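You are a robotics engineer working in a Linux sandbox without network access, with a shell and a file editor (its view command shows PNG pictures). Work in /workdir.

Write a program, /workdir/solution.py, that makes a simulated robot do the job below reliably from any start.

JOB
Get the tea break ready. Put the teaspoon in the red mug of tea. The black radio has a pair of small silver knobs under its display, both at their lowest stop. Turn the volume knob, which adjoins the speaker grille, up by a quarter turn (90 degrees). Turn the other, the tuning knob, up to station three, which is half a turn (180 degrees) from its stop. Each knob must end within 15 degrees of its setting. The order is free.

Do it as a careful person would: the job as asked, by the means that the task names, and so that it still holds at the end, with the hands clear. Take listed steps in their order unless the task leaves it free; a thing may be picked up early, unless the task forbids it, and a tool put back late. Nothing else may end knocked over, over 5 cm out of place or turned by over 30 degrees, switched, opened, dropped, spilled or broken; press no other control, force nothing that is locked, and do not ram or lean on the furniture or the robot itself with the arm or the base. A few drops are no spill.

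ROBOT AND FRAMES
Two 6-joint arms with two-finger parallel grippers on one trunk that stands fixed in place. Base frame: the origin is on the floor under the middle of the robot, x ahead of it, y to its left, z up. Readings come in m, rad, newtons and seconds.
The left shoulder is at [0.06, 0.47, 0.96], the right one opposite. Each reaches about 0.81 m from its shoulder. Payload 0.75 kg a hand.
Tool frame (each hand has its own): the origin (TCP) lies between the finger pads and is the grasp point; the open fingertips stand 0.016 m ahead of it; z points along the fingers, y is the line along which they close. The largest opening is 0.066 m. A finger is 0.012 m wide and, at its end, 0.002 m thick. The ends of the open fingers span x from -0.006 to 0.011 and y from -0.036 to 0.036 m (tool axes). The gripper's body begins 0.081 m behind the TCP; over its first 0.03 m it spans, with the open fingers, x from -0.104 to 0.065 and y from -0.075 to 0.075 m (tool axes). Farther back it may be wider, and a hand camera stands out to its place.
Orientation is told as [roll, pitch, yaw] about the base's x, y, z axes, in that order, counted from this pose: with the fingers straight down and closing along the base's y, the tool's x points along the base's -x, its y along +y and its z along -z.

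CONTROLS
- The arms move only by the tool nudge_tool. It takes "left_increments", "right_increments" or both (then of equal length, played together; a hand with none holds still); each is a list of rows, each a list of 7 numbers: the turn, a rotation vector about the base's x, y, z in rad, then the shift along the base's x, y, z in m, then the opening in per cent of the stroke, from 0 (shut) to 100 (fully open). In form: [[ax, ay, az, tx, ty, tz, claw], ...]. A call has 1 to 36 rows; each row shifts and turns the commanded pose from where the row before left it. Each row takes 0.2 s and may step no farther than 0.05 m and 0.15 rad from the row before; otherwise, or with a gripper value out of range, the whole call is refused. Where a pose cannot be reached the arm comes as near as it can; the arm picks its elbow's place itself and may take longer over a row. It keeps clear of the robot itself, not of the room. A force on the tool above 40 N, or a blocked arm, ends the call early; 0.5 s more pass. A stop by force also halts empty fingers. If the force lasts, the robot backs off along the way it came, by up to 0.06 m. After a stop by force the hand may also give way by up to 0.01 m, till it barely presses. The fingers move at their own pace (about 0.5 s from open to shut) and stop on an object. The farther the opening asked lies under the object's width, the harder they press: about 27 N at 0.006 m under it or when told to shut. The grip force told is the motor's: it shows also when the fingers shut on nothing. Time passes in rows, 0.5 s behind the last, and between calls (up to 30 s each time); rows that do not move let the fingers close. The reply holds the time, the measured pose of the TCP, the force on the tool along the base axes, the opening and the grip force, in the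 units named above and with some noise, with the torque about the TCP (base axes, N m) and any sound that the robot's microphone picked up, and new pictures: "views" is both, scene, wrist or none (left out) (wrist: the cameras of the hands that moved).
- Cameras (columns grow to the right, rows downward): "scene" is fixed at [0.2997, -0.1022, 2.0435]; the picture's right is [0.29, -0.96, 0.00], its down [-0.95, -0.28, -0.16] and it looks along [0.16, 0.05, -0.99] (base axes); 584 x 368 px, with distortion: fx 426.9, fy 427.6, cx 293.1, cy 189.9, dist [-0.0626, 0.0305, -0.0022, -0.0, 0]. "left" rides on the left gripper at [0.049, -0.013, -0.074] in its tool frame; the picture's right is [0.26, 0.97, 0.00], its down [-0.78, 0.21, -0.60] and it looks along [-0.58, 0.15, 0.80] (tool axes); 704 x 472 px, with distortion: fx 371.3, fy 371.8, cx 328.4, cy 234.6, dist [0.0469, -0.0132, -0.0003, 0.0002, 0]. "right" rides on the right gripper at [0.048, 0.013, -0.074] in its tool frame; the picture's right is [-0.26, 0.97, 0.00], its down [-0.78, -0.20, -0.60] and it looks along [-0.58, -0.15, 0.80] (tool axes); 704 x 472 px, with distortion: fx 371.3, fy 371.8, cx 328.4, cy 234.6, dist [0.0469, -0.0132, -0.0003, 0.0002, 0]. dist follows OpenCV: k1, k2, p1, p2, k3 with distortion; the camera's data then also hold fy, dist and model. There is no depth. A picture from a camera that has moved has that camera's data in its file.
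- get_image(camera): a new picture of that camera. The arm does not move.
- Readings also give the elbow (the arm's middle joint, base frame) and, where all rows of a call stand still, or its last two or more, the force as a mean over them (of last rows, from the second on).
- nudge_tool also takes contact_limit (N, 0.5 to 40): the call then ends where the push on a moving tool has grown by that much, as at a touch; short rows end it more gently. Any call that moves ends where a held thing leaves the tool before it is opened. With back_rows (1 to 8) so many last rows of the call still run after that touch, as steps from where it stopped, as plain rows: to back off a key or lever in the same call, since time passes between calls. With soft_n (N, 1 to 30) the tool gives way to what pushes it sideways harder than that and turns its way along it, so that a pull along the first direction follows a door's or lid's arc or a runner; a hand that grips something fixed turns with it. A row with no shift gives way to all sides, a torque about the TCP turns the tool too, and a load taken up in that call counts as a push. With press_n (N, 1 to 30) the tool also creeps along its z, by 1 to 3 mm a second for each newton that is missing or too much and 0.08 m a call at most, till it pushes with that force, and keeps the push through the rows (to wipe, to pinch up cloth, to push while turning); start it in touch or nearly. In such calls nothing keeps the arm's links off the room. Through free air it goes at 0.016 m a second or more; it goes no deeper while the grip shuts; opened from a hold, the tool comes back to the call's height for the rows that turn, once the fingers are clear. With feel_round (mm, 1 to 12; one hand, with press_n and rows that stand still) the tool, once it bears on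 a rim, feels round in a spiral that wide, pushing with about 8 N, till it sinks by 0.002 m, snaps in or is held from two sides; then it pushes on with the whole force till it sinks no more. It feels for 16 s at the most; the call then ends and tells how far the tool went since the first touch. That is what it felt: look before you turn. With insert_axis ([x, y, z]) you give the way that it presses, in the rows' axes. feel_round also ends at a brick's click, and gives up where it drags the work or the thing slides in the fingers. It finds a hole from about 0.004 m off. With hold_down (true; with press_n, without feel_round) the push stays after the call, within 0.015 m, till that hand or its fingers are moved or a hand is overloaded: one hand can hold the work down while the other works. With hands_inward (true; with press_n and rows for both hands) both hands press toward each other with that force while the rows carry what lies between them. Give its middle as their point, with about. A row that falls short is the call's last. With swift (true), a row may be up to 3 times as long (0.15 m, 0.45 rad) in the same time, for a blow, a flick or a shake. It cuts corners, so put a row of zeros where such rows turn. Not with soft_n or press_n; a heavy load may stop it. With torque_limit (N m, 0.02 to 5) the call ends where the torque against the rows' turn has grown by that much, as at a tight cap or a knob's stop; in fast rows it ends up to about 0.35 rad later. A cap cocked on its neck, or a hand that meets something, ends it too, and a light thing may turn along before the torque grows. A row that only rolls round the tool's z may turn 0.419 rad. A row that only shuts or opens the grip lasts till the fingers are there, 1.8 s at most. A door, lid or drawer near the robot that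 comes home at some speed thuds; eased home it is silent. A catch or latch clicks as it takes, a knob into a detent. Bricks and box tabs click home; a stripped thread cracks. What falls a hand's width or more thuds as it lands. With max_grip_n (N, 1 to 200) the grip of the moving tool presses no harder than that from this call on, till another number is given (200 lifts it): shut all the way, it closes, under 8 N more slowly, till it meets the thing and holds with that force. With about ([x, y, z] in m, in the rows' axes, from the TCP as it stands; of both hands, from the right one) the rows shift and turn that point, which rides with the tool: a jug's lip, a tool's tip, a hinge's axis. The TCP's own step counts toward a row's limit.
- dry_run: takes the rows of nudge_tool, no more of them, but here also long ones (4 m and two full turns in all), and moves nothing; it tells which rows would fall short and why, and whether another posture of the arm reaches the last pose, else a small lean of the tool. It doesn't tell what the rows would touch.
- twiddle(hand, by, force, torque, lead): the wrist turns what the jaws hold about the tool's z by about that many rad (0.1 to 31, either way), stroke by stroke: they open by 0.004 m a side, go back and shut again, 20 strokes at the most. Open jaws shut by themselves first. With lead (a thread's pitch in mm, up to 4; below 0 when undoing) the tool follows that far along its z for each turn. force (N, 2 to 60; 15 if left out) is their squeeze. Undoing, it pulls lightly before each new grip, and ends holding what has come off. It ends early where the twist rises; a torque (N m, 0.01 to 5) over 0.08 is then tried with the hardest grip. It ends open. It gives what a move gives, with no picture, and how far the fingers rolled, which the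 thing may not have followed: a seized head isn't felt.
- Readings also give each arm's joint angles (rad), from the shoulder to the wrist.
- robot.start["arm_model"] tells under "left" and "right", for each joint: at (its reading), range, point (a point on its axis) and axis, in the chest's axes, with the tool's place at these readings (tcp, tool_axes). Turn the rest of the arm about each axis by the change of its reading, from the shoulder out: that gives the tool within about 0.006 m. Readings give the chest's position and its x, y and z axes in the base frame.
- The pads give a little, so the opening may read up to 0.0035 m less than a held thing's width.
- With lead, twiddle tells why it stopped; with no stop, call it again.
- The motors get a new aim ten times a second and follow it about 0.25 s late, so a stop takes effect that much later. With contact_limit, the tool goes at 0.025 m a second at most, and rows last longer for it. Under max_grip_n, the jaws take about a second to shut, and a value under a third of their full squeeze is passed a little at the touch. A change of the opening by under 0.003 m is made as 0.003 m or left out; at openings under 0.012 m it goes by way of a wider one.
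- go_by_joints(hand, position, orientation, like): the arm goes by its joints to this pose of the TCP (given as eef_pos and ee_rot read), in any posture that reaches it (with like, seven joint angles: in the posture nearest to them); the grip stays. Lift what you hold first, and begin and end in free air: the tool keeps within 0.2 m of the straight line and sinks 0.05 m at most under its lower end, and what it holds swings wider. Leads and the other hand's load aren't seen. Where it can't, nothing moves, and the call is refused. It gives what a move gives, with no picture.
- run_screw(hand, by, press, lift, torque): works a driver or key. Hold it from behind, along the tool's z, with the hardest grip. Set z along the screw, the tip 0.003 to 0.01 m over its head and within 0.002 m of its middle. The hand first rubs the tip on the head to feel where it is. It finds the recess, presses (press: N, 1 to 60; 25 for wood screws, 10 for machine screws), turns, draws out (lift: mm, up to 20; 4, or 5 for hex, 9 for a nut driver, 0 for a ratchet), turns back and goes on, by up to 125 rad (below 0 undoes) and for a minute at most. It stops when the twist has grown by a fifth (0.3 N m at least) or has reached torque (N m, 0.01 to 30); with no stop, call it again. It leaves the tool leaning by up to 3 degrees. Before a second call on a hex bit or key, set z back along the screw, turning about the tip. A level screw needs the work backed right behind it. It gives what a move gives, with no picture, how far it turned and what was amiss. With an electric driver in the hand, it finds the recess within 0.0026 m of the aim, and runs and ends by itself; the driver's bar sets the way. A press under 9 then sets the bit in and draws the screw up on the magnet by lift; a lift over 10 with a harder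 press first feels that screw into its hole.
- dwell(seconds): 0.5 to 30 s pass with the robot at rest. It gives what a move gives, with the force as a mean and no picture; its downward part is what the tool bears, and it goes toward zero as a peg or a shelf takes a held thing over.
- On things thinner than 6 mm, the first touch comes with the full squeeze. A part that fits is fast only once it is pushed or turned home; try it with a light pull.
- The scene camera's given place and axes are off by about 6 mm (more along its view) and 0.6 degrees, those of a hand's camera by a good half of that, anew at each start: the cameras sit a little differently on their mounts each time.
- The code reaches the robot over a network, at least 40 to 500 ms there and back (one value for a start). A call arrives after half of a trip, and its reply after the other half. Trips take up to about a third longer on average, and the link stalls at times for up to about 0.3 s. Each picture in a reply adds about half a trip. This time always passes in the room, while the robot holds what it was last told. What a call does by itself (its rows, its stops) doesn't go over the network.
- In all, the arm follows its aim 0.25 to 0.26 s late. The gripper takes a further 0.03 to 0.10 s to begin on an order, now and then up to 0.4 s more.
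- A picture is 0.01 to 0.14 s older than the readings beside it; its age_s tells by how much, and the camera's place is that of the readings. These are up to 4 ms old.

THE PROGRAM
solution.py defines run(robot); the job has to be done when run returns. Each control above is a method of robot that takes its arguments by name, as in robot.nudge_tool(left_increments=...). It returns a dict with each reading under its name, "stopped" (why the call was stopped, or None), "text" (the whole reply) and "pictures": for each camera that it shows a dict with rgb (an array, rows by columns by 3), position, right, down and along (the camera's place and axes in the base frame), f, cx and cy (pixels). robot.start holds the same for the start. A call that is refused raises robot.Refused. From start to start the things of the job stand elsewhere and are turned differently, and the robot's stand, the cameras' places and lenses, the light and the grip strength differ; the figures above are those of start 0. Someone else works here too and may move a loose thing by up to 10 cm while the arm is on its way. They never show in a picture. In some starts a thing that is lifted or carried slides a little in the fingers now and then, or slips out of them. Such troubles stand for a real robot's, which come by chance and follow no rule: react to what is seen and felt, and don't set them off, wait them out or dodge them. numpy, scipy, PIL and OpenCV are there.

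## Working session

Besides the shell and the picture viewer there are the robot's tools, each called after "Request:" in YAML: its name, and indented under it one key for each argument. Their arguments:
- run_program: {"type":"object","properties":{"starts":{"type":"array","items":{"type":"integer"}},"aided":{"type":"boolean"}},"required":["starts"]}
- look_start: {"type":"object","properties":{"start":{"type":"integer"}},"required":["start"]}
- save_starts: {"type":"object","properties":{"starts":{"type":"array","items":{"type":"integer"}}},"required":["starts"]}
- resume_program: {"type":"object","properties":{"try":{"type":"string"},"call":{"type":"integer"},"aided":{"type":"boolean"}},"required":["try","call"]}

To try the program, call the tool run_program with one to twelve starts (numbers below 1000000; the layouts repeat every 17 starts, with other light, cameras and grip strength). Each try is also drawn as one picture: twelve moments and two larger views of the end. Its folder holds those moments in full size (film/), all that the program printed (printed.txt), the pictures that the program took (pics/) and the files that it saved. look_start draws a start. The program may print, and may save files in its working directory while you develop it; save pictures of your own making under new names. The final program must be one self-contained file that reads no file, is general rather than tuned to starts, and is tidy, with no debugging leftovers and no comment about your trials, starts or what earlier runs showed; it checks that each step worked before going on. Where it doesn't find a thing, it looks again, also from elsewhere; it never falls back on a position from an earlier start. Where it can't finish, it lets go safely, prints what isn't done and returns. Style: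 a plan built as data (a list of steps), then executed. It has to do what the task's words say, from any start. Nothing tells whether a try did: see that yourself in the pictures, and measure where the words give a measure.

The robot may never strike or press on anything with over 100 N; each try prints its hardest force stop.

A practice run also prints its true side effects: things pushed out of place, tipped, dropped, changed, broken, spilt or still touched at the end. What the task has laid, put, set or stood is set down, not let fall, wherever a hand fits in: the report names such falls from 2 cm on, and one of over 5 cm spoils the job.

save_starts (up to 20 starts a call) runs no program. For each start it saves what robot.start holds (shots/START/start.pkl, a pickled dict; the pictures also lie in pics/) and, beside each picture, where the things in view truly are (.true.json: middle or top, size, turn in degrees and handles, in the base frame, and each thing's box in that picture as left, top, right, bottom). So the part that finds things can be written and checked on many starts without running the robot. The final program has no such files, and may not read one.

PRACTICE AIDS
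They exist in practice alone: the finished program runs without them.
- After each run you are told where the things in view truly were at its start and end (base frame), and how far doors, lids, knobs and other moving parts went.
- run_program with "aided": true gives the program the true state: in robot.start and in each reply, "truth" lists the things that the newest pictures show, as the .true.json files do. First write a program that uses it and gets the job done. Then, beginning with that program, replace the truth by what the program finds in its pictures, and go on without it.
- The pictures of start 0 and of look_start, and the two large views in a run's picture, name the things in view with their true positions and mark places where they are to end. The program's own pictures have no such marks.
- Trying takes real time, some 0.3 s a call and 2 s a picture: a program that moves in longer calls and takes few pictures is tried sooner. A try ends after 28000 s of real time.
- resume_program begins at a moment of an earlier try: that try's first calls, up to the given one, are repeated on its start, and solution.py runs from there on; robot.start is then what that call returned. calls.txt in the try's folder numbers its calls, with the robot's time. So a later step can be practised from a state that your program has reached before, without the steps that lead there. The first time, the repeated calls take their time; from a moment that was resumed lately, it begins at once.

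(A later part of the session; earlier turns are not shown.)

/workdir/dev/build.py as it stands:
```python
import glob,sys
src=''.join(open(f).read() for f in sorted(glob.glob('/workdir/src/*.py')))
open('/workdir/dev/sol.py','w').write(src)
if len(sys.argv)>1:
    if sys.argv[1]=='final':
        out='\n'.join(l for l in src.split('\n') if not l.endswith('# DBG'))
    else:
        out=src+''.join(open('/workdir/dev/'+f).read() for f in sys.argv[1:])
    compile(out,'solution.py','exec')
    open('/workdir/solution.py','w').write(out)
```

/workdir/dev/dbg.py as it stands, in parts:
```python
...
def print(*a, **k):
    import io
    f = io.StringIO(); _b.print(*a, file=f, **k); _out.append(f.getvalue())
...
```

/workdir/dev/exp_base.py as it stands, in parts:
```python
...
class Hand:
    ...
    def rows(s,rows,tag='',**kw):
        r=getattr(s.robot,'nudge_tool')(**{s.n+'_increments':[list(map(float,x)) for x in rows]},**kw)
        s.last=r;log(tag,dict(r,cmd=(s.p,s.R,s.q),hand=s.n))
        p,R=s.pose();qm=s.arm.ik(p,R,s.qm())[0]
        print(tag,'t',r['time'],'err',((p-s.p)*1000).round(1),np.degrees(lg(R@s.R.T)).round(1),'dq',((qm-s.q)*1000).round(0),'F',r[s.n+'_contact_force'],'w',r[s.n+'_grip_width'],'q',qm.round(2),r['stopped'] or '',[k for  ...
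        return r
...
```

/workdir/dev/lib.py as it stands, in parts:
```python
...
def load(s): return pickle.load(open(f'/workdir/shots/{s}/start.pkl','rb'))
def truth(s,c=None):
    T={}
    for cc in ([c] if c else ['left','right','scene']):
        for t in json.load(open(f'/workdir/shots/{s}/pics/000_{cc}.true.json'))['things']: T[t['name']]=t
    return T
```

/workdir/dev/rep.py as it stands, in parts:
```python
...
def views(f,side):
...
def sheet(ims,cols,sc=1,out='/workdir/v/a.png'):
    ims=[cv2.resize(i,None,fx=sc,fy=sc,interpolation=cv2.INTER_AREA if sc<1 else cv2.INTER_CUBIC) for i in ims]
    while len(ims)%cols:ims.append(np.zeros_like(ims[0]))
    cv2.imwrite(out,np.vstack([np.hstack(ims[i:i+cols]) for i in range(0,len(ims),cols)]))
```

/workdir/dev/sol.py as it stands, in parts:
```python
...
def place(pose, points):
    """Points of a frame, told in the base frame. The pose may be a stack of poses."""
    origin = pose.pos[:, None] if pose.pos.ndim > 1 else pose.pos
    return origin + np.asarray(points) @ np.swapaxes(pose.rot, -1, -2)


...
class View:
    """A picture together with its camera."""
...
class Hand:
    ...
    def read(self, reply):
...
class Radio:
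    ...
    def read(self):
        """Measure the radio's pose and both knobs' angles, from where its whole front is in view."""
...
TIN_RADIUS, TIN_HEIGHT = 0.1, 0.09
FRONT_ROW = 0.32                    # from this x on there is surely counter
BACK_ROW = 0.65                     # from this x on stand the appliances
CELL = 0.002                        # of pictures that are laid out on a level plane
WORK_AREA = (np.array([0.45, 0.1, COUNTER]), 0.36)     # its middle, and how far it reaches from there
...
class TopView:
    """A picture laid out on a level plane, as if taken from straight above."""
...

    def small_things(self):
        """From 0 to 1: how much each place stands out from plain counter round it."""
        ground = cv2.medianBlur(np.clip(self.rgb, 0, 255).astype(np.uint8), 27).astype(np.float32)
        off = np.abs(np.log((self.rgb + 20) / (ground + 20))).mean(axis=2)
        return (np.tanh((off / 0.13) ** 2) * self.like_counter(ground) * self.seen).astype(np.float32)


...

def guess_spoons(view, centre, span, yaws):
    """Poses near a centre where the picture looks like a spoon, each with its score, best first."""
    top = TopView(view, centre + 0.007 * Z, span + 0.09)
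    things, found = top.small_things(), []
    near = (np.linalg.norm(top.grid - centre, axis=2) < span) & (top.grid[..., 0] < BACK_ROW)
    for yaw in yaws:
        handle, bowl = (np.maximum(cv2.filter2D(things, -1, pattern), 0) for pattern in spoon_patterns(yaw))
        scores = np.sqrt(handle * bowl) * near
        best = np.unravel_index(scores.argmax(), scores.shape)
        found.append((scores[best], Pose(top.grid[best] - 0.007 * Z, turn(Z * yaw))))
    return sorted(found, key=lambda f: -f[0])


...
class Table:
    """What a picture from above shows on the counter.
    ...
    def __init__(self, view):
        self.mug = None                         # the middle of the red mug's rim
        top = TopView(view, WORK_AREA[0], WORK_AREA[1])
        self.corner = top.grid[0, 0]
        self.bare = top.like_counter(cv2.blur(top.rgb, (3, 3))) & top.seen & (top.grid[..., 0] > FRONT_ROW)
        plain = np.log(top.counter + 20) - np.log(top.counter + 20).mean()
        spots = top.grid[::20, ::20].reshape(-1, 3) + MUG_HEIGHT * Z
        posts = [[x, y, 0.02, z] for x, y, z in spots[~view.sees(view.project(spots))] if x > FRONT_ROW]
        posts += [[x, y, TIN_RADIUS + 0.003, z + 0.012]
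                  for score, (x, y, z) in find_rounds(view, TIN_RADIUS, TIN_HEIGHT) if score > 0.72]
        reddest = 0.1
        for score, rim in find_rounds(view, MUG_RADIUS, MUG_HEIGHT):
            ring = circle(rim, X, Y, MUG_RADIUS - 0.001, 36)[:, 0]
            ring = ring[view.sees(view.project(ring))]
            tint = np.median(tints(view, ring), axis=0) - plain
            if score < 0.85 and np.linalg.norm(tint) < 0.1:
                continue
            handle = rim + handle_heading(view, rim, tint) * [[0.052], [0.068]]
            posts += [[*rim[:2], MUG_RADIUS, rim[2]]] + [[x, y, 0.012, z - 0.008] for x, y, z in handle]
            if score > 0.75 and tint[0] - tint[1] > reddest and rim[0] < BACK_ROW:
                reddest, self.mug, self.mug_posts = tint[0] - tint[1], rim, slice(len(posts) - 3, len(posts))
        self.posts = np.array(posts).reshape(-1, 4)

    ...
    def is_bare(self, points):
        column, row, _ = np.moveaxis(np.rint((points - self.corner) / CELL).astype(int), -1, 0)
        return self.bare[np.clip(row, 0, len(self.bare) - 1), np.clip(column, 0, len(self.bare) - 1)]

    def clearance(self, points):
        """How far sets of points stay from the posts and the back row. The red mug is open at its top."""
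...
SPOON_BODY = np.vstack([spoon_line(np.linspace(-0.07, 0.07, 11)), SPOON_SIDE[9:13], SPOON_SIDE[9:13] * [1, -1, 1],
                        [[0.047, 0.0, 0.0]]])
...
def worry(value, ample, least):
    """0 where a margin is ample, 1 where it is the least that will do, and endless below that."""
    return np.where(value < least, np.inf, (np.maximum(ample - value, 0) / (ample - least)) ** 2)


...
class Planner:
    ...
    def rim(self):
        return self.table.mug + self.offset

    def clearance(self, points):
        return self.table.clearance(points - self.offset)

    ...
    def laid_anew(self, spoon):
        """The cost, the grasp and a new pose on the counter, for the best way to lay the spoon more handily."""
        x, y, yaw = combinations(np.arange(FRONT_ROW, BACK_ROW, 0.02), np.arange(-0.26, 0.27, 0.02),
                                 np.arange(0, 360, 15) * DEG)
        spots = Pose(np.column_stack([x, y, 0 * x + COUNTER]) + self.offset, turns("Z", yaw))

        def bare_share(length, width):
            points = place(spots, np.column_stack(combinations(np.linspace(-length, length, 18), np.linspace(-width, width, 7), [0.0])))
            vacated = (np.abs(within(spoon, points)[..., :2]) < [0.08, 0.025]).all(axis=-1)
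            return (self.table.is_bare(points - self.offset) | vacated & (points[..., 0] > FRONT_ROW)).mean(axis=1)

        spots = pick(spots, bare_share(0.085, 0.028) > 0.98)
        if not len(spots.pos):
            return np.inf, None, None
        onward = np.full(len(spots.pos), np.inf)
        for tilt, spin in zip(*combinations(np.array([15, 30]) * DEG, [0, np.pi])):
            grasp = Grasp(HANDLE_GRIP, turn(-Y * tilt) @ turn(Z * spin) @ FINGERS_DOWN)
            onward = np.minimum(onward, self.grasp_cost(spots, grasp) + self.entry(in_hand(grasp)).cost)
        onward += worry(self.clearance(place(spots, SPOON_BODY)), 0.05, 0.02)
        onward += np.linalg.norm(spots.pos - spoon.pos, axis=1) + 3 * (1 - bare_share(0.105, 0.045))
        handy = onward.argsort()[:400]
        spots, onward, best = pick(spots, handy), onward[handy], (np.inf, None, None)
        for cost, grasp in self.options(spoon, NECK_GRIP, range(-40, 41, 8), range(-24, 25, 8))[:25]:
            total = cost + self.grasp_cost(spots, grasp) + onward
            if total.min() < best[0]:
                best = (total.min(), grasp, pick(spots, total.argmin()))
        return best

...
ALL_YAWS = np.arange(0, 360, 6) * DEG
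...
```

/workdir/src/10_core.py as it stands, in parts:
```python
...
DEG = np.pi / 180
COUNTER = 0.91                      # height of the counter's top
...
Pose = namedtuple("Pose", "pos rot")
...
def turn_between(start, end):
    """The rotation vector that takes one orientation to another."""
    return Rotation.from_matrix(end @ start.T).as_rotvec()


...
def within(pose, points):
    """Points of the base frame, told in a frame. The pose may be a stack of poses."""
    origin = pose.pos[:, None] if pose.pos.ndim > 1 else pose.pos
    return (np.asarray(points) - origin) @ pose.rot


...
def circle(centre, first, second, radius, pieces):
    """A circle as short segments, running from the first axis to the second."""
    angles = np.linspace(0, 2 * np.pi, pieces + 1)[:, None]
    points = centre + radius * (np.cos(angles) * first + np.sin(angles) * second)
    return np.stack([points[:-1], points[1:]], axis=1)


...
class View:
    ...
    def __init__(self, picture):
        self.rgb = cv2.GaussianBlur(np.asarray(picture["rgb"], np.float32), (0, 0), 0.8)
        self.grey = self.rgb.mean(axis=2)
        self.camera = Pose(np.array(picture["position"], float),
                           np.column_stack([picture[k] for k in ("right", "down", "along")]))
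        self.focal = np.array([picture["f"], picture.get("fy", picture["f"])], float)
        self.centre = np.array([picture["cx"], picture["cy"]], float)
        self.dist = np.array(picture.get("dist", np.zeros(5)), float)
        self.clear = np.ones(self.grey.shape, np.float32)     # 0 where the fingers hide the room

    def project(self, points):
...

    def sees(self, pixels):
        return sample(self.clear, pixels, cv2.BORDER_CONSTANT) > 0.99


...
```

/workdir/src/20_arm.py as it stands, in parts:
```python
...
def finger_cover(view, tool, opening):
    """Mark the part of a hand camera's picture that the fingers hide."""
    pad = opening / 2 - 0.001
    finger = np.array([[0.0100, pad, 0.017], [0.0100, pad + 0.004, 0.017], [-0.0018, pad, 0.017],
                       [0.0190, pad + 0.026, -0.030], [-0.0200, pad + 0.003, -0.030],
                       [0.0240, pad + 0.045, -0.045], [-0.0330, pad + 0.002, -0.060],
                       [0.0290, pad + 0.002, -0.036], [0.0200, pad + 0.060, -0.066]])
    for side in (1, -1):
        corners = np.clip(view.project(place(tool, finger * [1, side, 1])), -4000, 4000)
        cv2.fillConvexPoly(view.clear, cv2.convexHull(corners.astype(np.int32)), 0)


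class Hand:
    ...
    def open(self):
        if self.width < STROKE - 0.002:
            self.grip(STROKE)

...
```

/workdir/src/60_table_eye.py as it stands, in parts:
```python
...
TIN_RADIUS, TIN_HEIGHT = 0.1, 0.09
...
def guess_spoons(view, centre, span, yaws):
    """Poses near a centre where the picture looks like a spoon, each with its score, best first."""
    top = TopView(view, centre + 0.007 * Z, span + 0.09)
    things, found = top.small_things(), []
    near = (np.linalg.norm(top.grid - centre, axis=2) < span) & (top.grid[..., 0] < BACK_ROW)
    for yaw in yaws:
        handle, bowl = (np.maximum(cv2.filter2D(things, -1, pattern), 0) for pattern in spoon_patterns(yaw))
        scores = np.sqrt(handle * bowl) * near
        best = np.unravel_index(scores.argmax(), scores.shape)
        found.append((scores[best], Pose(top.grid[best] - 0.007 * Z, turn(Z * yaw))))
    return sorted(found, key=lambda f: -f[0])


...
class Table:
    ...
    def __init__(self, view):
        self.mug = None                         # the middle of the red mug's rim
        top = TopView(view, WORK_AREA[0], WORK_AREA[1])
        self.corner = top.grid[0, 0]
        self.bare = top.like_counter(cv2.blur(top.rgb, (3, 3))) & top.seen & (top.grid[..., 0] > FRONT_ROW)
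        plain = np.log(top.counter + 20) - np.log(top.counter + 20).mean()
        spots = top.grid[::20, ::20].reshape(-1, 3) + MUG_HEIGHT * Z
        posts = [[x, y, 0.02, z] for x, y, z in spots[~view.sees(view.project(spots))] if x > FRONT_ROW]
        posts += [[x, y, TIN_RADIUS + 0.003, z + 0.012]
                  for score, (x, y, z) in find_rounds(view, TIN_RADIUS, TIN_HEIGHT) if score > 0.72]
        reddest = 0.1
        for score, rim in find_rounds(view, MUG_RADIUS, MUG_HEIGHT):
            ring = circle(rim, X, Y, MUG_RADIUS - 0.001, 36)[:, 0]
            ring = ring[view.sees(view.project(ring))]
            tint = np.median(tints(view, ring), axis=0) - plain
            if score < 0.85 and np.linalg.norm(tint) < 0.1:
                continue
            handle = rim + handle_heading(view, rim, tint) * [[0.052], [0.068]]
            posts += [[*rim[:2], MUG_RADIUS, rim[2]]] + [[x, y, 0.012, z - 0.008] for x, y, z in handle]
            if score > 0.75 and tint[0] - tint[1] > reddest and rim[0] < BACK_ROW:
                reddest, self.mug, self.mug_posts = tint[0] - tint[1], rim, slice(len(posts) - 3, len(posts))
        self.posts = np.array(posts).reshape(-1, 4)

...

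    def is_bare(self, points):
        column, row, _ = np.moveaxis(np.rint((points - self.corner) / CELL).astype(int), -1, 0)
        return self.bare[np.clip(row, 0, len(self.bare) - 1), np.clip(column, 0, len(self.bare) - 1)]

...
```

View /workdir/v/a.png

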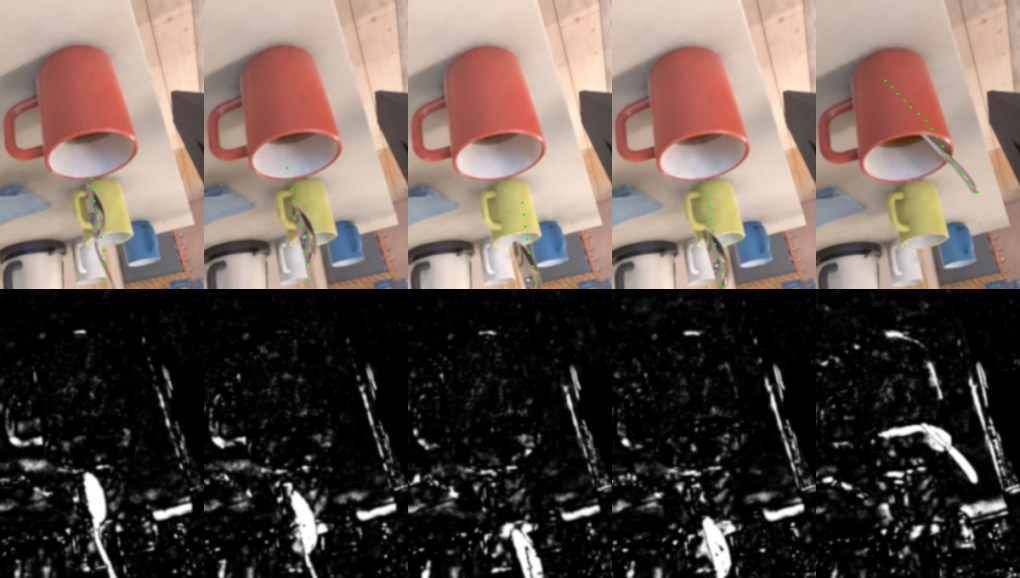

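```bash
cd /workdir/dev && cat > watchcases.py <<'E'
# collect watcher picture pairs from all runs -> list of dicts
from rep import *
import glob,sys
def cases(pat):
  for f in sorted(glob.glob(f'../runs/{pat}/log.pkl')):
    L=pickle.load(open(f,'rb'))
    notes=[(i,n) for i,(_,_,r) in enumerate(L) for n in r.get('notes',[]) if n[0]=='trace']
    V={s:{v.i:v for v in views(f,s)} for s in {n[1] for i,n in notes}}
    for i,(_,side,p) in notes:
        v=V[side][i];same=[k for k in V[side] if k<i]
        k=i-1
        while k>0 and not any(s in L[k][1] for s in (side+'_increments',)) :k-=1
        j=min(j for j in same if j>k)
        yield dict(run=f.split('/')[2],i=i,v=v,e=V[side][j],pose=sol.Pose(*p),age=L[j][2]['pictures'][side].get('age_s'),dt=L[j][2].get('time',0)-L[k][2]['time'])
if __name__=='__main__':
  for c in cases(sys.argv[1]):
    v,e=c['v'],c['e']
    sh=cv2.phaseCorrelate(e.grey*e.clear,v.grey*v.clear)[0]
    print(c['run'],c['i'],e.i,(sol.within(e.camera,v.camera.pos)*1000),sol.turn_between(e.camera.rot,v.camera.rot)@e.camera.rot*1000,np.round(sh,1),c['age'])
E
python3 watchcases.py '02[12]*'
```

```text
021_start18 38 35 [0.8 0.6 0.3] [-3.2  1.2  1.5] [-0.3 -0.7] 0.037
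021_start18 48 35 [1.9 0.2 1.2] [-5.7  3.1  1.5] [ 0.9 -0.2] 0.037
021_start19 34 31 [-0.2  0.9  0.4] [-1.8 -0.2 -1.8] [-0.1 -0.9] 0.017
021_start19 44 31 [-0.5  0.9  1.7] [-3.8  0.4 -2.9] [-1.6  0.7] 0.017
021_start20 32 29 [0.4 0.5 0.2] [-1.8  1.7  0.9] [-0.3 -1. ] 0.023
021_start20 42 29 [1.6 0.3 0.9] [-4.3  3.4  1.5] [-1.  -2.5] 0.023
021_start23 33 30 [0.1 0.8 0.4] [-1.7  0.5 -0.9] [-0.2 -1. ] 0.048
021_start23 43 30 [-0.   1.1  1.1] [-1.8  1.1 -1.7] [-0.3 -0.5] 0.048
021_start25 35 32 [ 1.   0.2 -0.6] [0.5 2.2 2.2] [-1.4  0.1] 0.021
021_start25 45 32 [ 1.9 -0.5 -1.2] [-0.1  4.9  3.7] [-1.9  0.3] 0.021
021_start27 34 31 [0.4 0.6 0.4] [-2.1  1.2  1.3] [-0.5 -1.3] 0.021
021_start27 44 31 [1.4 1.2 1.2] [-5.   3.4  1.9] [-0.1 -2.1] 0.021
022_start106 170 168 [-0.1  0.5  0.4] [-2.2  0.5 -1.1] [-0.1 -0.6] 0.123
022_start106 172 168 [-0.   0.7  0.5] [-2.7  0.6 -1.4] [ 0.  -0.9] 0.123
022_start106 181 168 [-0.3  0.7  1.9] [-3.8  1.6 -1.8] [-0.2 -1.5] 0.123
022_start107 158 156 [0.3 0.5 0.3] [-1.2  1.  -1. ] [-0.5 -0.2] 0.026
022_start107 160 156 [0.1 0.9 0.4] [-1.2  1.2 -0.6] [-0.3 -1. ] 0.026
022_start107 169 156 [0.3 0.4 1.6] [ 0.2  2.7 -1.1] [1.1 1.1] 0.026
022_start108 115 113 [0.4 0.8 0.4] [-2.8  1.2 -0.5] [-1.  -0.6] 0.081
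022_start108 117 113 [0.5 1.  0.5] [-3.6  1.5 -0.5] [-0.6 -0.3] 0.081
022_start108 126 113 [0.8 1.2 1.7] [-5.4  1.7 -1. ] [0.8 3.2] 0.081
022_start109 123 121 [ 1.7  0.1 -0.3] [-5.5  1.9  3.4] [-1.   0.4] 0.109
022_start109 125 121 [ 2.   0.3 -0.5] [-5.9  2.7  4.2] [-0.6  1.3] 0.109
022_start109 134 121 [ 3.1  0.3 -0.8] [-7.2  4.7  4.7] [1.1 2. ] 0.109
022_start113 109 107 [ 0.1 -0.9  0. ] [ 1.8 -0.3 -2.1] [-0.1  1.7] 0.099
022_start113 111 107 [ 0.  -1.2  0.1] [ 2.2 -0.3 -2.6] [0.  1.8] 0.099
022_start113 120 107 [ 0.4 -2.8  1. ] [ 4.6 -0.9 -5.9] [-0.4  4.3] 0.099
022_start114 302 300 [-0.2 -1.   1.2] [ 2.   5.  -0.1] [-0.2  0.4] 0.023
022_start114 304 300 [-0.2 -1.1  1.3] [2.7 5.5 0.2] [-0.   0.4] 0.023
022_start114 306 300 [-0.1 -1.5  1.5] [3.4 5.5 0.9] [-0.1  0.6] 0.023
022_start114 308 300 [-0.1 -1.8  1.7] [4.  5.9 1.4] [0.3 0.5] 0.023
022_start114 317 300 [-0.3 -2.5  2.6] [6.2 7.6 3.1] [0.3 1.1] 0.023
```

```bash
cd /workdir/dev && cat > e_edge.py <<'E'
from lib import *
import sol,rep
from sol import *
ims=[]
for s in range(57):
    v=View(load(s)['pictures']['scene']);top=TopView(v,*WORK_AREA)
    T={}
    for k in range(s%17,57,17):T.update(truth(k))
    ex=T['biscuit tin']['centre'][0]-.2
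    sh=np.log(top.rgb+20);xs=top.grid[0,:,0]
    band=cv2.blur(sh,(5,5))
    step=np.linalg.norm(band[:,6:]-band[:,:-6],axis=2);ok=top.seen[:,6:]&top.seen[:,:-6]
    m=np.array([np.median(step[ok[:,c],c]) if ok[:,c].any() else 0 for c in range(step.shape[1])]);x=xs[3:-3]
    pk=(m==ndimage.maximum_filter1d(m,11))&(m>.04)&(x<.45)
    print(s,'%.2f'%ex,[(int(1000*(a-ex)),round(float(b),2)) for a,b in zip(x[pk],m[pk])][::-1][:3],end=' | ' if s%2==0 else '\n')
    if s%3==0: ims.append(np.ascontiguousarray(top.rgb[::-1,:180,::-1]).astype(np.uint8))
rep.sheet(ims,10,.8)
E
python3 e_edge.py
```

```text
0 0.31 [(134, 0.12), (8, 0.53), (-33, 0.17)] | 1 0.26 [(161, 0.09), (132, 0.08), (-2, 1.17)]
2 0.31 [(138, 0.1), (86, 0.05), (8, 0.57)] | 3 0.26 [(188, 0.08), (161, 0.09), (124, 0.12)]
4 0.31 [(115, 0.04), (4, 0.54), (-25, 0.05)] | 5 0.26 [(184, 0.08), (156, 0.08), (128, 0.12)]
6 0.26 [(180, 0.07), (148, 0.07), (4, 1.35)] | 7 0.26 [(186, 0.05), (161, 0.06), (128, 0.12)]
8 0.26 [(182, 0.07), (158, 0.08), (8, 0.74)] | 9 0.31 [(111, 0.13), (-2, 1.14), (-41, 0.41)]
10 0.26 [(186, 0.12), (169, 0.14), (8, 0.75)] | 11 0.26 [(154, 0.06), (113, 0.1), (93, 0.07)]
12 0.31 [(118, 0.08), (64, 0.08), (-7, 0.59)] | 13 0.26 [(172, 0.07), (152, 0.07), (132, 0.07)]
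14 0.31 [(108, 0.1), (68, 0.07), (-13, 1.24)] | 15 0.31 [(8, 1.18), (-33, 0.07), (-68, 0.06)]
16 0.26 [(182, 0.06), (154, 0.08), (-6, 1.21)] | 17 0.31 [(136, 0.14), (8, 1.41), (-15, 0.51)]
18 0.26 [(174, 0.08), (111, 0.1), (0, 0.77)] | 19 0.31 [(106, 0.13), (-11, 0.85), (-47, 0.07)]
20 0.26 [(182, 0.07), (152, 0.09), (118, 0.12)] | 21 0.31 [(126, 0.09), (8, 0.68), (-21, 0.18)]
22 0.26 [(128, 0.08), (103, 0.05), (85, 0.04)] | 23 0.26 [(161, 0.07), (111, 0.05), (-12, 0.53)]
24 0.26 [(172, 0.07), (107, 0.13), (-4, 0.28)] | 25 0.26 [(172, 0.07), (142, 0.06), (124, 0.09)]
26 0.31 [(130, 0.1), (110, 0.1), (0, 0.52)] | 27 0.26 [(156, 0.08), (124, 0.05), (105, 0.04)]
28 0.26 [(130, 0.08), (109, 0.1), (76, 0.05)] | 29 0.31 [(124, 0.09), (92, 0.07), (57, 0.11)]
30 0.26 [(172, 0.07), (132, 0.09), (99, 0.06)] | 31 0.31 [(98, 0.08), (-4, 0.43), (-37, 0.16)]
32 0.31 [(98, 0.07), (-5, 0.44), (-31, 0.18)] | 33 0.26 [(178, 0.07), (165, 0.07), (126, 0.07)]
34 0.31 [(130, 0.09), (92, 0.08), (-2, 0.89)] | 35 0.26 [(186, 0.09), (146, 0.06), (134, 0.06)]
36 0.31 [(124, 0.13), (2, 0.59), (-41, 0.19)] | 37 0.26 [(165, 0.11), (134, 0.15), (113, 0.12)]
38 0.31 [(2, 0.35), (-29, 0.08), (-51, 0.18)] | 39 0.26 [(128, 0.09), (105, 0.08), (-4, 1.22)]
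40 0.26 [(150, 0.05), (126, 0.05), (-6, 1.22)] | 41 0.26 [(169, 0.05), (122, 0.13), (-6, 0.7)]
42 0.26 [(174, 0.06), (146, 0.08), (130, 0.11)] | 43 0.31 [(118, 0.08), (104, 0.09), (2, 0.48)]
44 0.26 [(178, 0.11), (146, 0.07), (8, 0.59)] | 45 0.26 [(120, 0.13), (87, 0.07), (0, 0.67)]
46 0.31 [(134, 0.07), (78, 0.04), (55, 0.09)] | 47 0.26 [(178, 0.06), (160, 0.06), (124, 0.08)]
48 0.31 [(113, 0.12), (62, 0.04), (-15, 1.14)] | 49 0.31 [(126, 0.09), (-4, 0.76), (-33, 0.08)]
50 0.26 [(172, 0.06), (156, 0.06), (118, 0.06)] | 51 0.31 [(122, 0.1), (-11, 0.94), (-45, 0.08)]
52 0.26 [(161, 0.09), (95, 0.07), (-8, 0.49)] | 53 0.31 [(111, 0.05), (78, 0.08), (-21, 0.41)]
54 0.26 [(172, 0.11), (156, 0.1), (122, 0.14)] | 55 0.31 [(106, 0.09), (92, 0.08), (-7, 1.01)]
56 0.26 [(174, 0.05), (136, 0.07), (122, 0.07)] | 
```

View /workdir/v/a.png

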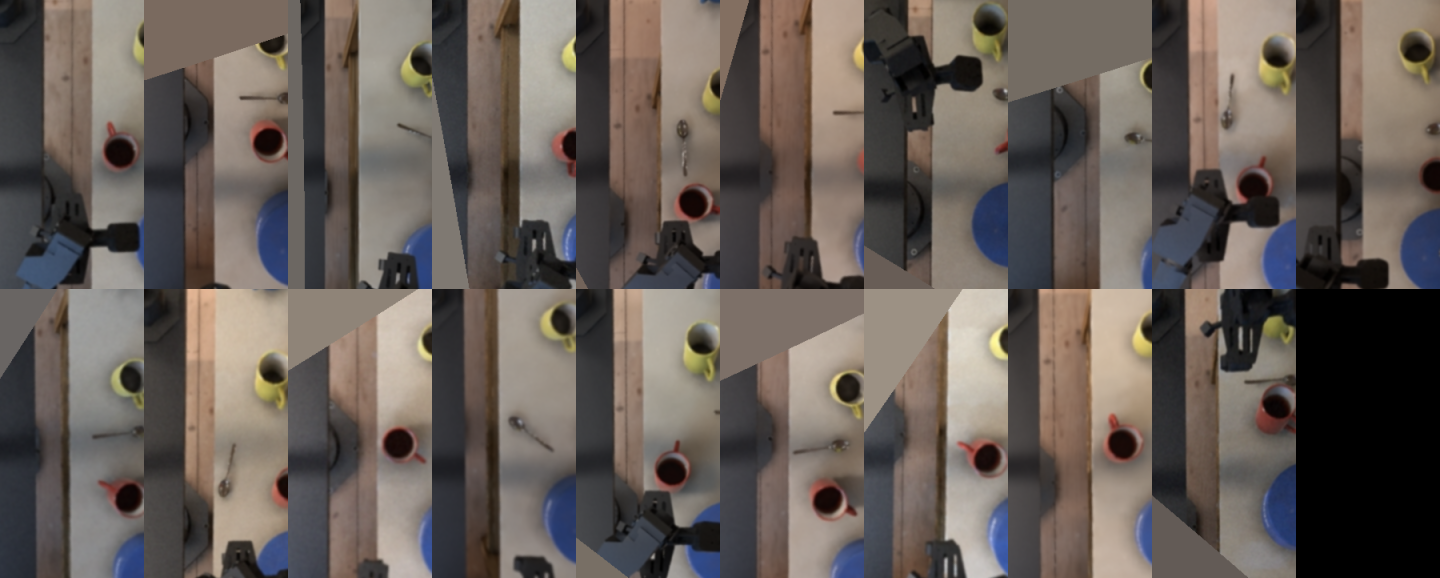

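```bash
cd /workdir && cat > dev/ed.py <<'E'
def sub(f, a, b, n=1):
    f='/workdir/src/'+f
    s=open(f).read(); assert s.count(a)>=1, (f,a); assert n==0 or s.count(a)==n,(f,a,s.count(a)); open(f,'w').write(s.replace(a,b))
def cut(f, start, end, new):
    f='/workdir/src/'+f
    s=open(f).read(); assert s.count(start)==1,(start,s.count(start)); i=s.index(start); j=len(s) if end is None else s.index(end,i+1); open(f,'w').write(s[:i]+new+s[j:])
E
cd dev && python3 - <<'E'
from ed import *
f='60_table_eye.py'
sub(f,'''FRONT_ROW = 0.32                    # from this x on there is surely counter
''','')
sub(f,'''    def small_things(self):''','''    def front_edge(self):
        """The x of the counter's front edge: the first long, straight border on the way to the robot."""
        shade, x = cv2.blur(np.log(self.rgb + 20), (5, 5)), self.grid[0, 3:-3, 0]
        steps, seen = np.linalg.norm(shade[:, 6:] - shade[:, :-6], axis=2), self.seen[:, 6:] & self.seen[:, :-6]
        border = np.array([np.percentile(step[rows], 30) if rows.any() else 0 for step, rows in zip(steps.T, seen.T)])
        border[x > WORK_AREA[0][0]] = 0
        peaks = (border == ndimage.maximum_filter1d(border, 9)) & (border >= 0.2 * border.max())
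        front_edge.q = [(int(1000 * a), round(float(b), 2)) for a, b in zip(x, border) if b == border[np.abs(x - a) < 0.009].max() and b > 0.01]  # DBG
        return x[peaks].max()

    def small_things(self):''')
sub(f,'''def guess_spoons(view, centre, span, yaws):
    """Poses near a centre where the picture looks like a spoon, each with its score, best first."""''','''def guess_spoons(view, centre, span, yaws, front=0.0):
    """Poses near a centre and behind a front where the picture looks like a spoon, with their scores, best first."""''')
sub(f,'''(top.grid[..., 0] < BACK_ROW)
    for yaw''','''(top.grid[..., 0] > front) & (top.grid[..., 0] < BACK_ROW)
    for yaw''')
sub(f,'''        self.corner = top.grid[0, 0]
''','''        self.corner, self.front = top.grid[0, 0], top.front_edge()
''')
sub(f,'(top.grid[..., 0] > FRONT_ROW)','(top.grid[..., 0] > self.front)')
sub(f,'if x > FRONT_ROW]','if x > self.front + 0.04]')
sub(f,'front_edge.q =','TopView.q =')
f='70_spoon_plan.py'
sub(f,'np.arange(FRONT_ROW, BACK_ROW, 0.02)','np.arange(self.table.front + 0.05, BACK_ROW, 0.02)')
sub(f,'''            return (self.table.is_bare(points - self.offset) | vacated & (points[..., 0] > FRONT_ROW)).mean(axis=1)''','''            return (self.table.is_bare(points - self.offset) | vacated).mean(axis=1)''')
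sub(f,'''        onward += worry(self.clearance(place(spots, SPOON_BODY)), 0.05, 0.02)
''','''        bodies = place(spots, SPOON_BODY)
        onward += worry(self.clearance(bodies), 0.05, 0.02) + worry(bodies[..., 0].min(axis=1) - self.table.front, 0.07, 0.02)
''')
E
python3 build.py; cat > e_edge.py <<'E'
from lib import *
import sol,rep
from sol import *
lo=[];fp=[]
for s in range(57):
    v=View(load(s)['pictures']['scene']);tb=Table(v)
    T={}
    for k in range(s%17,57,17):T.update(truth(k))
    ex=T['biscuit tin']['centre'][0]-.2
    q=TopView.q;mx=max(b for a,b in q)
    e=[b for a,b in q if abs(a/1000-tb.front)<.0015][0];inner=max([b for a,b in q if a/1000>tb.front+.004],default=0)
    c=np.array(T['teaspoon']['centre'])
    g=[(sc,p) for sc,p in guess_spoons(v,*WORK_AREA,ALL_YAWS,tb.front-.02) if tb.clearance(place(p,SPOON_BODY))>-.008]
    tr=max([sc for sc,p in g if np.linalg.norm((p.pos-c)[:2])<.04],default=0);fa=max([sc for sc,p in g if np.linalg.norm((p.pos-c)[:2])>.09],default=0)
    lo.append((round(1000*(tb.front-ex)),e/mx,inner/mx,e,inner,tr,fa))
lo=np.array(lo);np.set_printoptions(precision=2,suppress=True,linewidth=200)
for k,n in enumerate('off edge/max inner/max edge inner true false'.split()):print(n,np.sort(lo[:,k])[[0,1,2,5,28,-6,-3,-2,-1]])
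E
python3 e_edge.py
```

```text
off [-22. -16. -16. -12.  -2.   8.  10.  12.  12.]
edge/max [0.22 0.23 0.24 0.28 1.   1.   1.   1.   1.  ]
inner/max [0.02 0.02 0.03 0.03 0.06 0.09 0.1  0.11 0.12]
edge [0.19 0.2  0.21 0.26 0.57 1.09 1.15 1.19 1.33]
inner [0.02 0.02 0.03 0.03 0.05 0.06 0.06 0.07 0.08]
true [0.51 0.62 0.62 0.66 0.8  0.89 0.91 0.93 0.95]
false [0.36 0.36 0.37 0.39 0.48 0.57 0.63 0.65 0.66]
```

```bash
cd /workdir/dev && python3 - <<'E'
from ed import *
sub('60_table_eye.py','(border >= 0.2 * border.max())','(border >= min(0.13, border.max()))')
E
python3 build.py; cat > e_false.py <<'E'
from rep import *
from sol import *
import glob,sys
ims=[];seen=set()
for f in sorted(glob.glob('../runs/02*/log.pkl')):
    L=pickle.load(open(f,'rb'))
    for i,(n,kw,r) in enumerate(L):
        if i and 'scene' in r.get('pictures',{}) and (f not in seen or '114' in f and i in (172,276)):
            seen.add(f)
            v=View(r['pictures']['scene']);tb=Table(v)
            g=[(sc,p) for sc,p in guess_spoons(v,*WORK_AREA,ALL_YAWS,tb.front-.02) if tb.clearance(place(p,SPOON_BODY))>-.008]
            keep=[]
            for sc,p in g:
                if all(np.linalg.norm(p.pos-q.pos)>.06 for _,q in keep):keep.append((sc,p))
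            top=TopView(v,*WORK_AREA);im=np.ascontiguousarray(top.rgb[...,::-1]).astype(np.uint8)
            for sc,p in keep[:3]:
                a,b=((place(p,np.array([[-.07,.02,0],[.07,.02,0]]))-top.grid[0,0])/CELL)[:,:2].astype(int)
                cv2.arrowedLine(im,tuple(map(int,a)),tuple(map(int,b)),(0,255,0),1);cv2.putText(im,'%.2f'%sc,tuple(map(int,a)),0,.5,(0,255,255),1)
            cv2.putText(im,f.split('/')[2][9:]+' %d'%i,(62,14),0,.5,(255,255,255),1)
            ims.append(im[:,60:310])
sheet(ims,7,.9)
E
python3 e_false.py
```

```text
(no output)
```

View /workdir/v/a.png

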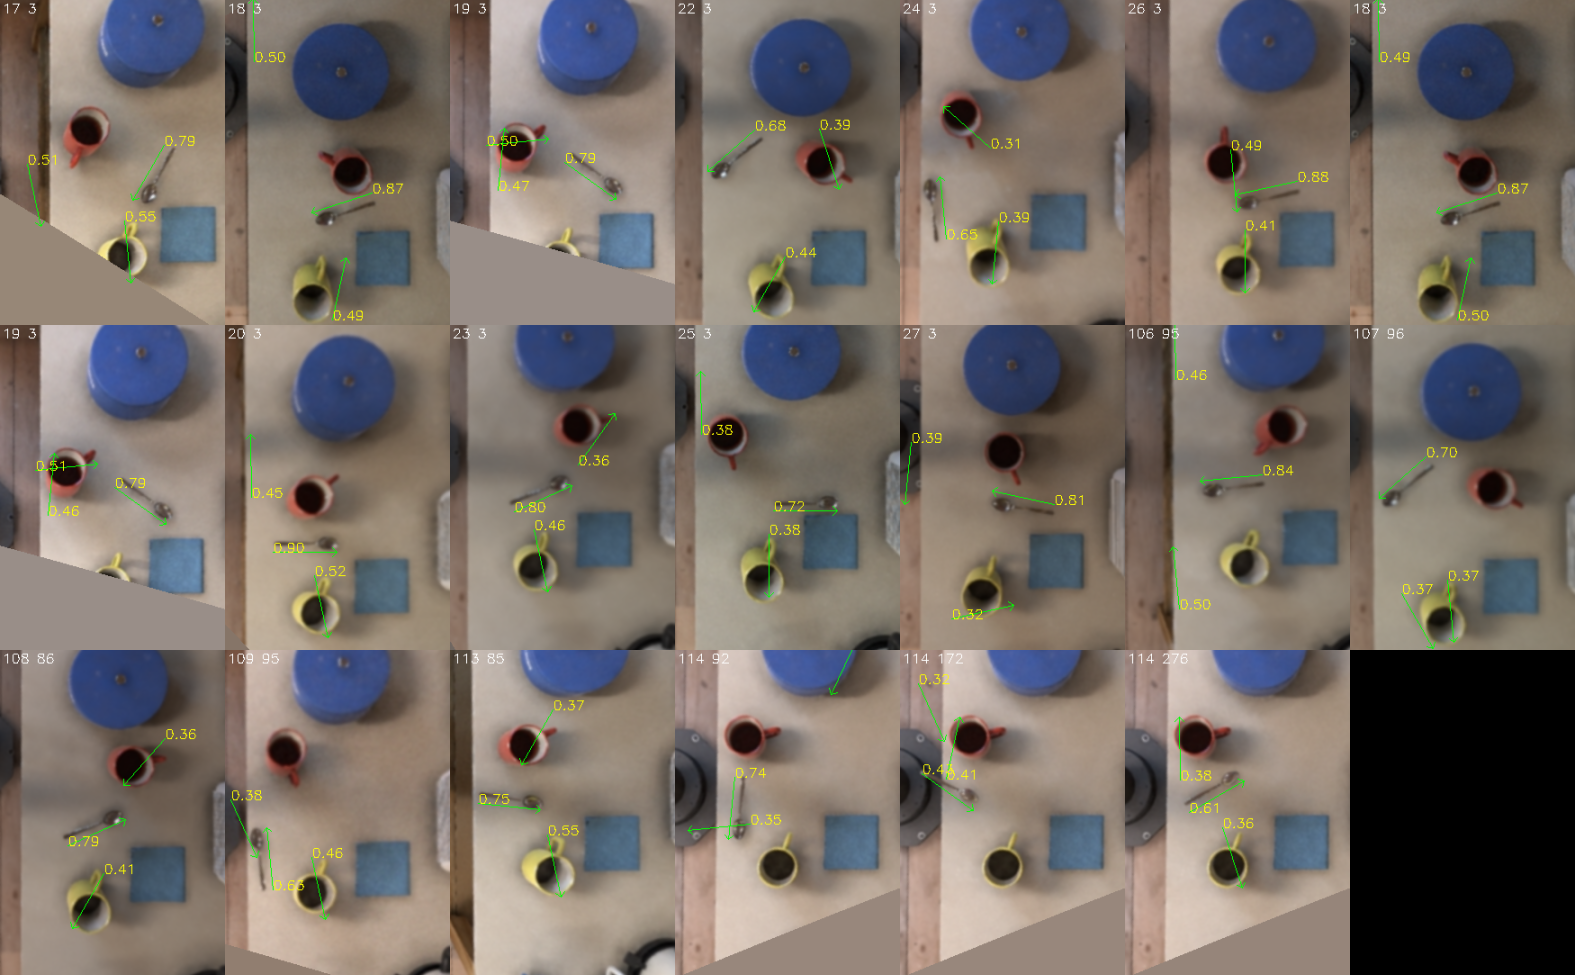

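```bash
cd /workdir/dev && python3 - <<'E'
from ed import *
sub('10_core.py','''# 0 where the fingers hide the room''','''# 0 where something is in the way''')
sub('10_core.py','''    def sees(self, pixels):''','''    def hide(self, points):
        """Mark the part of the picture that a body with these corners hides."""
        corners = np.clip(self.project(points), -4000, 4000).astype(np.int32)
        cv2.fillConvexPoly(self.clear, cv2.convexHull(corners), 0)

    def sees(self, pixels):''')
sub('20_arm.py','''        corners = np.clip(view.project(place(tool, finger * [1, side, 1])), -4000, 4000)
        cv2.fillConvexPoly(view.clear, cv2.convexHull(corners.astype(np.int32)), 0)
''','''        view.hide(place(tool, finger * [1, side, 1]))
''')
f='60_table_eye.py'
sub(f,'''    things, found = top.small_things(), []
    near = (np.linalg.norm(top.grid - centre, axis=2) < span) & (top.grid[..., 0] > front) & (top.grid[..., 0] < BACK_ROW)
''','''    x = top.grid[..., 0]
    things, found = top.small_things() * (x > front + 0.006), []
    near = (np.linalg.norm(top.grid - centre, axis=2) < span) & (x > front - 0.02) & (x < BACK_ROW)
''')
sub(f,'''        posts += [[x, y, TIN_RADIUS''','''        self.unseen = len(posts)                # the first posts stand for what lies outside the picture
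        posts += [[x, y, TIN_RADIUS''')
sub(f,'''    def is_bare(self, points):''','''    def spoons(self, view):
        """Poses between the posts where a picture looks like a spoon, with their scores."""
        for x, y, radius, top in self.posts[self.unseen:]:
            view.hide(np.vstack([circle([x, y, z], X, Y, radius + 0.003, 16)[:, 0] for z in (COUNTER, top)]))
        return guess_spoons(view, *WORK_AREA, np.arange(0, 360, 6) * DEG, self.front)

    def is_bare(self, points):''')
E
python3 build.py; sed -i 's/g=\[(sc,p) for sc,p in guess_spoons(v,\*WORK_AREA,ALL_YAWS,tb.front-.02) if tb.clearance(place(p,SPOON_BODY))>-.008\]/g=tb.spoons(v)/' e_false.py e_edge.py; python3 e_edge.py | tail -2; python3 e_false.py
```

```text
true [0.57 0.61 0.63 0.7  0.8  0.89 0.91 0.93 0.95]
false [0.4  0.42 0.42 0.45 0.54 0.6  0.62 0.63 0.63]
```

View /workdir/v/a.png

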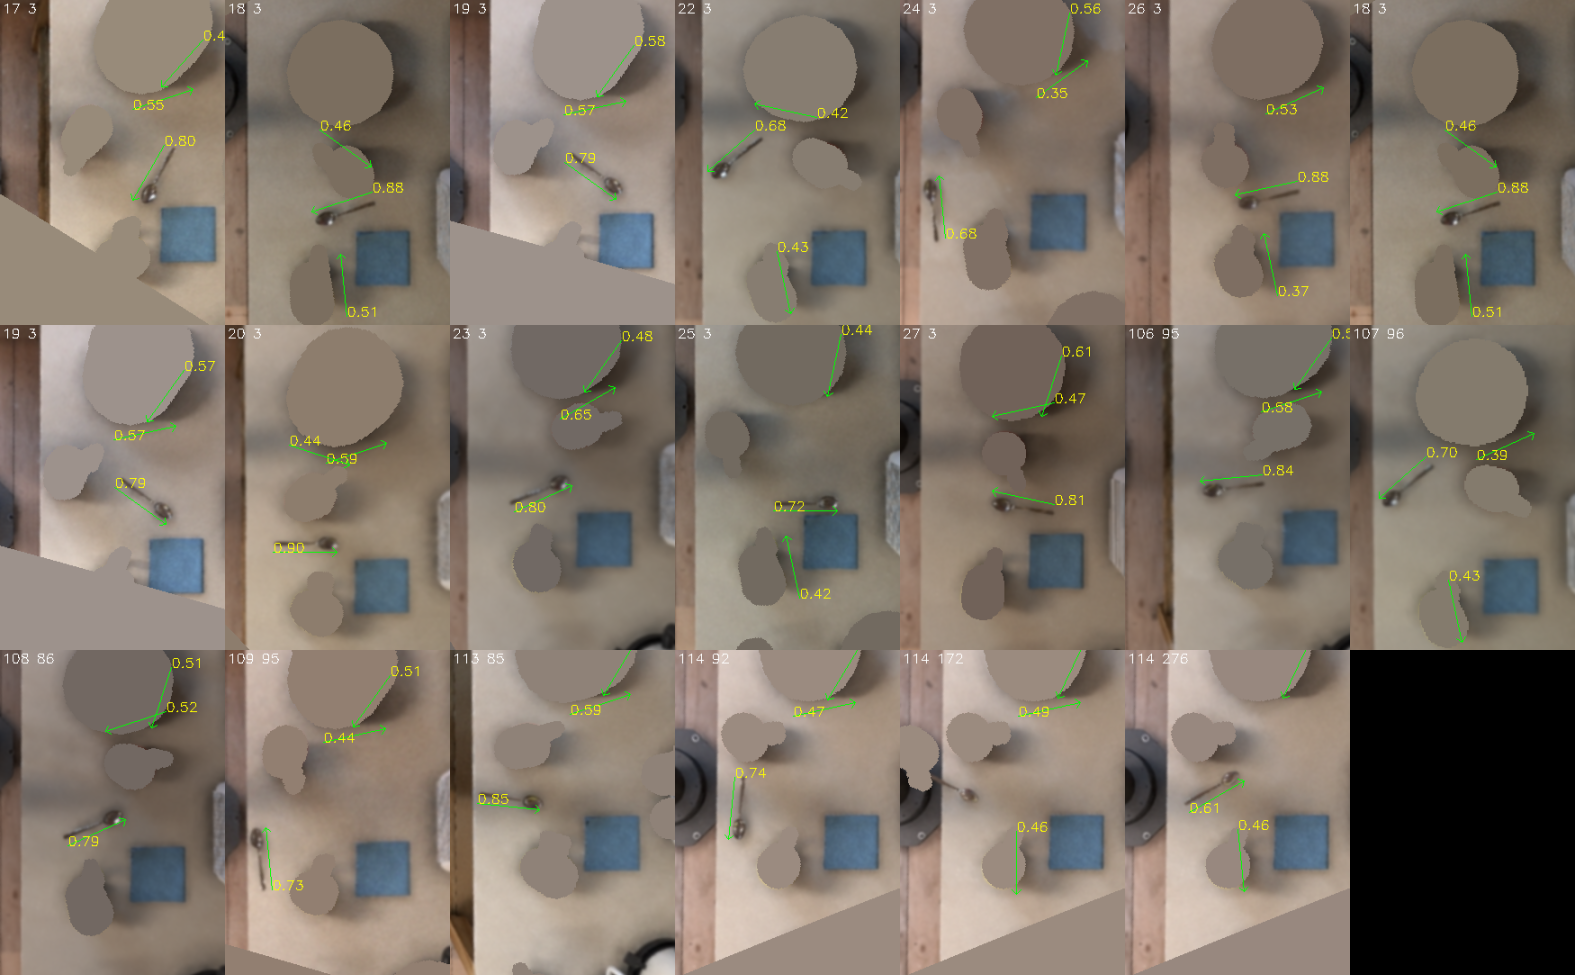

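```bash
cd /workdir/dev && python3 - <<'E'
from ed import *
sub('10_core.py','''# 0 where something is in the way''','''# 0 where the fingers hide the room''')
cut('10_core.py','    def hide(self, points):','    def sees(self','')
sub('20_arm.py','''        view.hide(place(tool, finger * [1, side, 1]))
''','''        corners = np.clip(view.project(place(tool, finger * [1, side, 1])), -4000, 4000)
        cv2.fillConvexPoly(view.clear, cv2.convexHull(corners.astype(np.int32)), 0)
''')
f='60_table_eye.py'
cut(f,'def guess_spoons(','    for yaw in yaws','''def guess_spoons(view, centre, span, yaws, table=None):
    """Poses near a centre where the picture looks like a spoon, each with its score, best first."""
    top = TopView(view, centre + 0.007 * Z, span + 0.09)
    things, found = top.small_things(), []
    near = (np.linalg.norm(top.grid - centre, axis=2) < span) & (top.grid[..., 0] < BACK_ROW)
    if table:
        things *= table.in_sight(top.grid, view.camera.pos)
''')
cut(f,'    def spoons(self, view):','    def is_bare','''    def in_sight(self, points, eye):
        """Whether these points lie over the counter, and no post hides them from an eye."""
        free = points[..., 0] > self.front + 0.006
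        for x, y, radius, top in self.posts[self.unseen:]:
            for height in np.linspace(COUNTER, top, 5):
                passing = points + (eye - points) * (height - points[..., 2:]) / (eye[2] - points[..., 2:])
                free &= np.hypot(passing[..., 0] - x, passing[..., 1] - y) > radius + 0.004
        return free

''')
sub(f,'''            if score < 0.85 and np.linalg.norm(tint) < 0.1:''','''            if rim[0] < self.front or score < 0.85 and np.linalg.norm(tint) < 0.1:''')
E
python3 build.py; sed -i 's/g=tb.spoons(v)/g=guess_spoons(v,*WORK_AREA,ALL_YAWS,tb)/' e_false.py e_edge.py; python3 e_edge.py | tail -2; python3 e_false.py
```

```text
true [0.57 0.62 0.64 0.7  0.8  0.89 0.91 0.93 0.95]
false [0.23 0.23 0.24 0.25 0.35 0.51 0.54 0.57 0.61]
```

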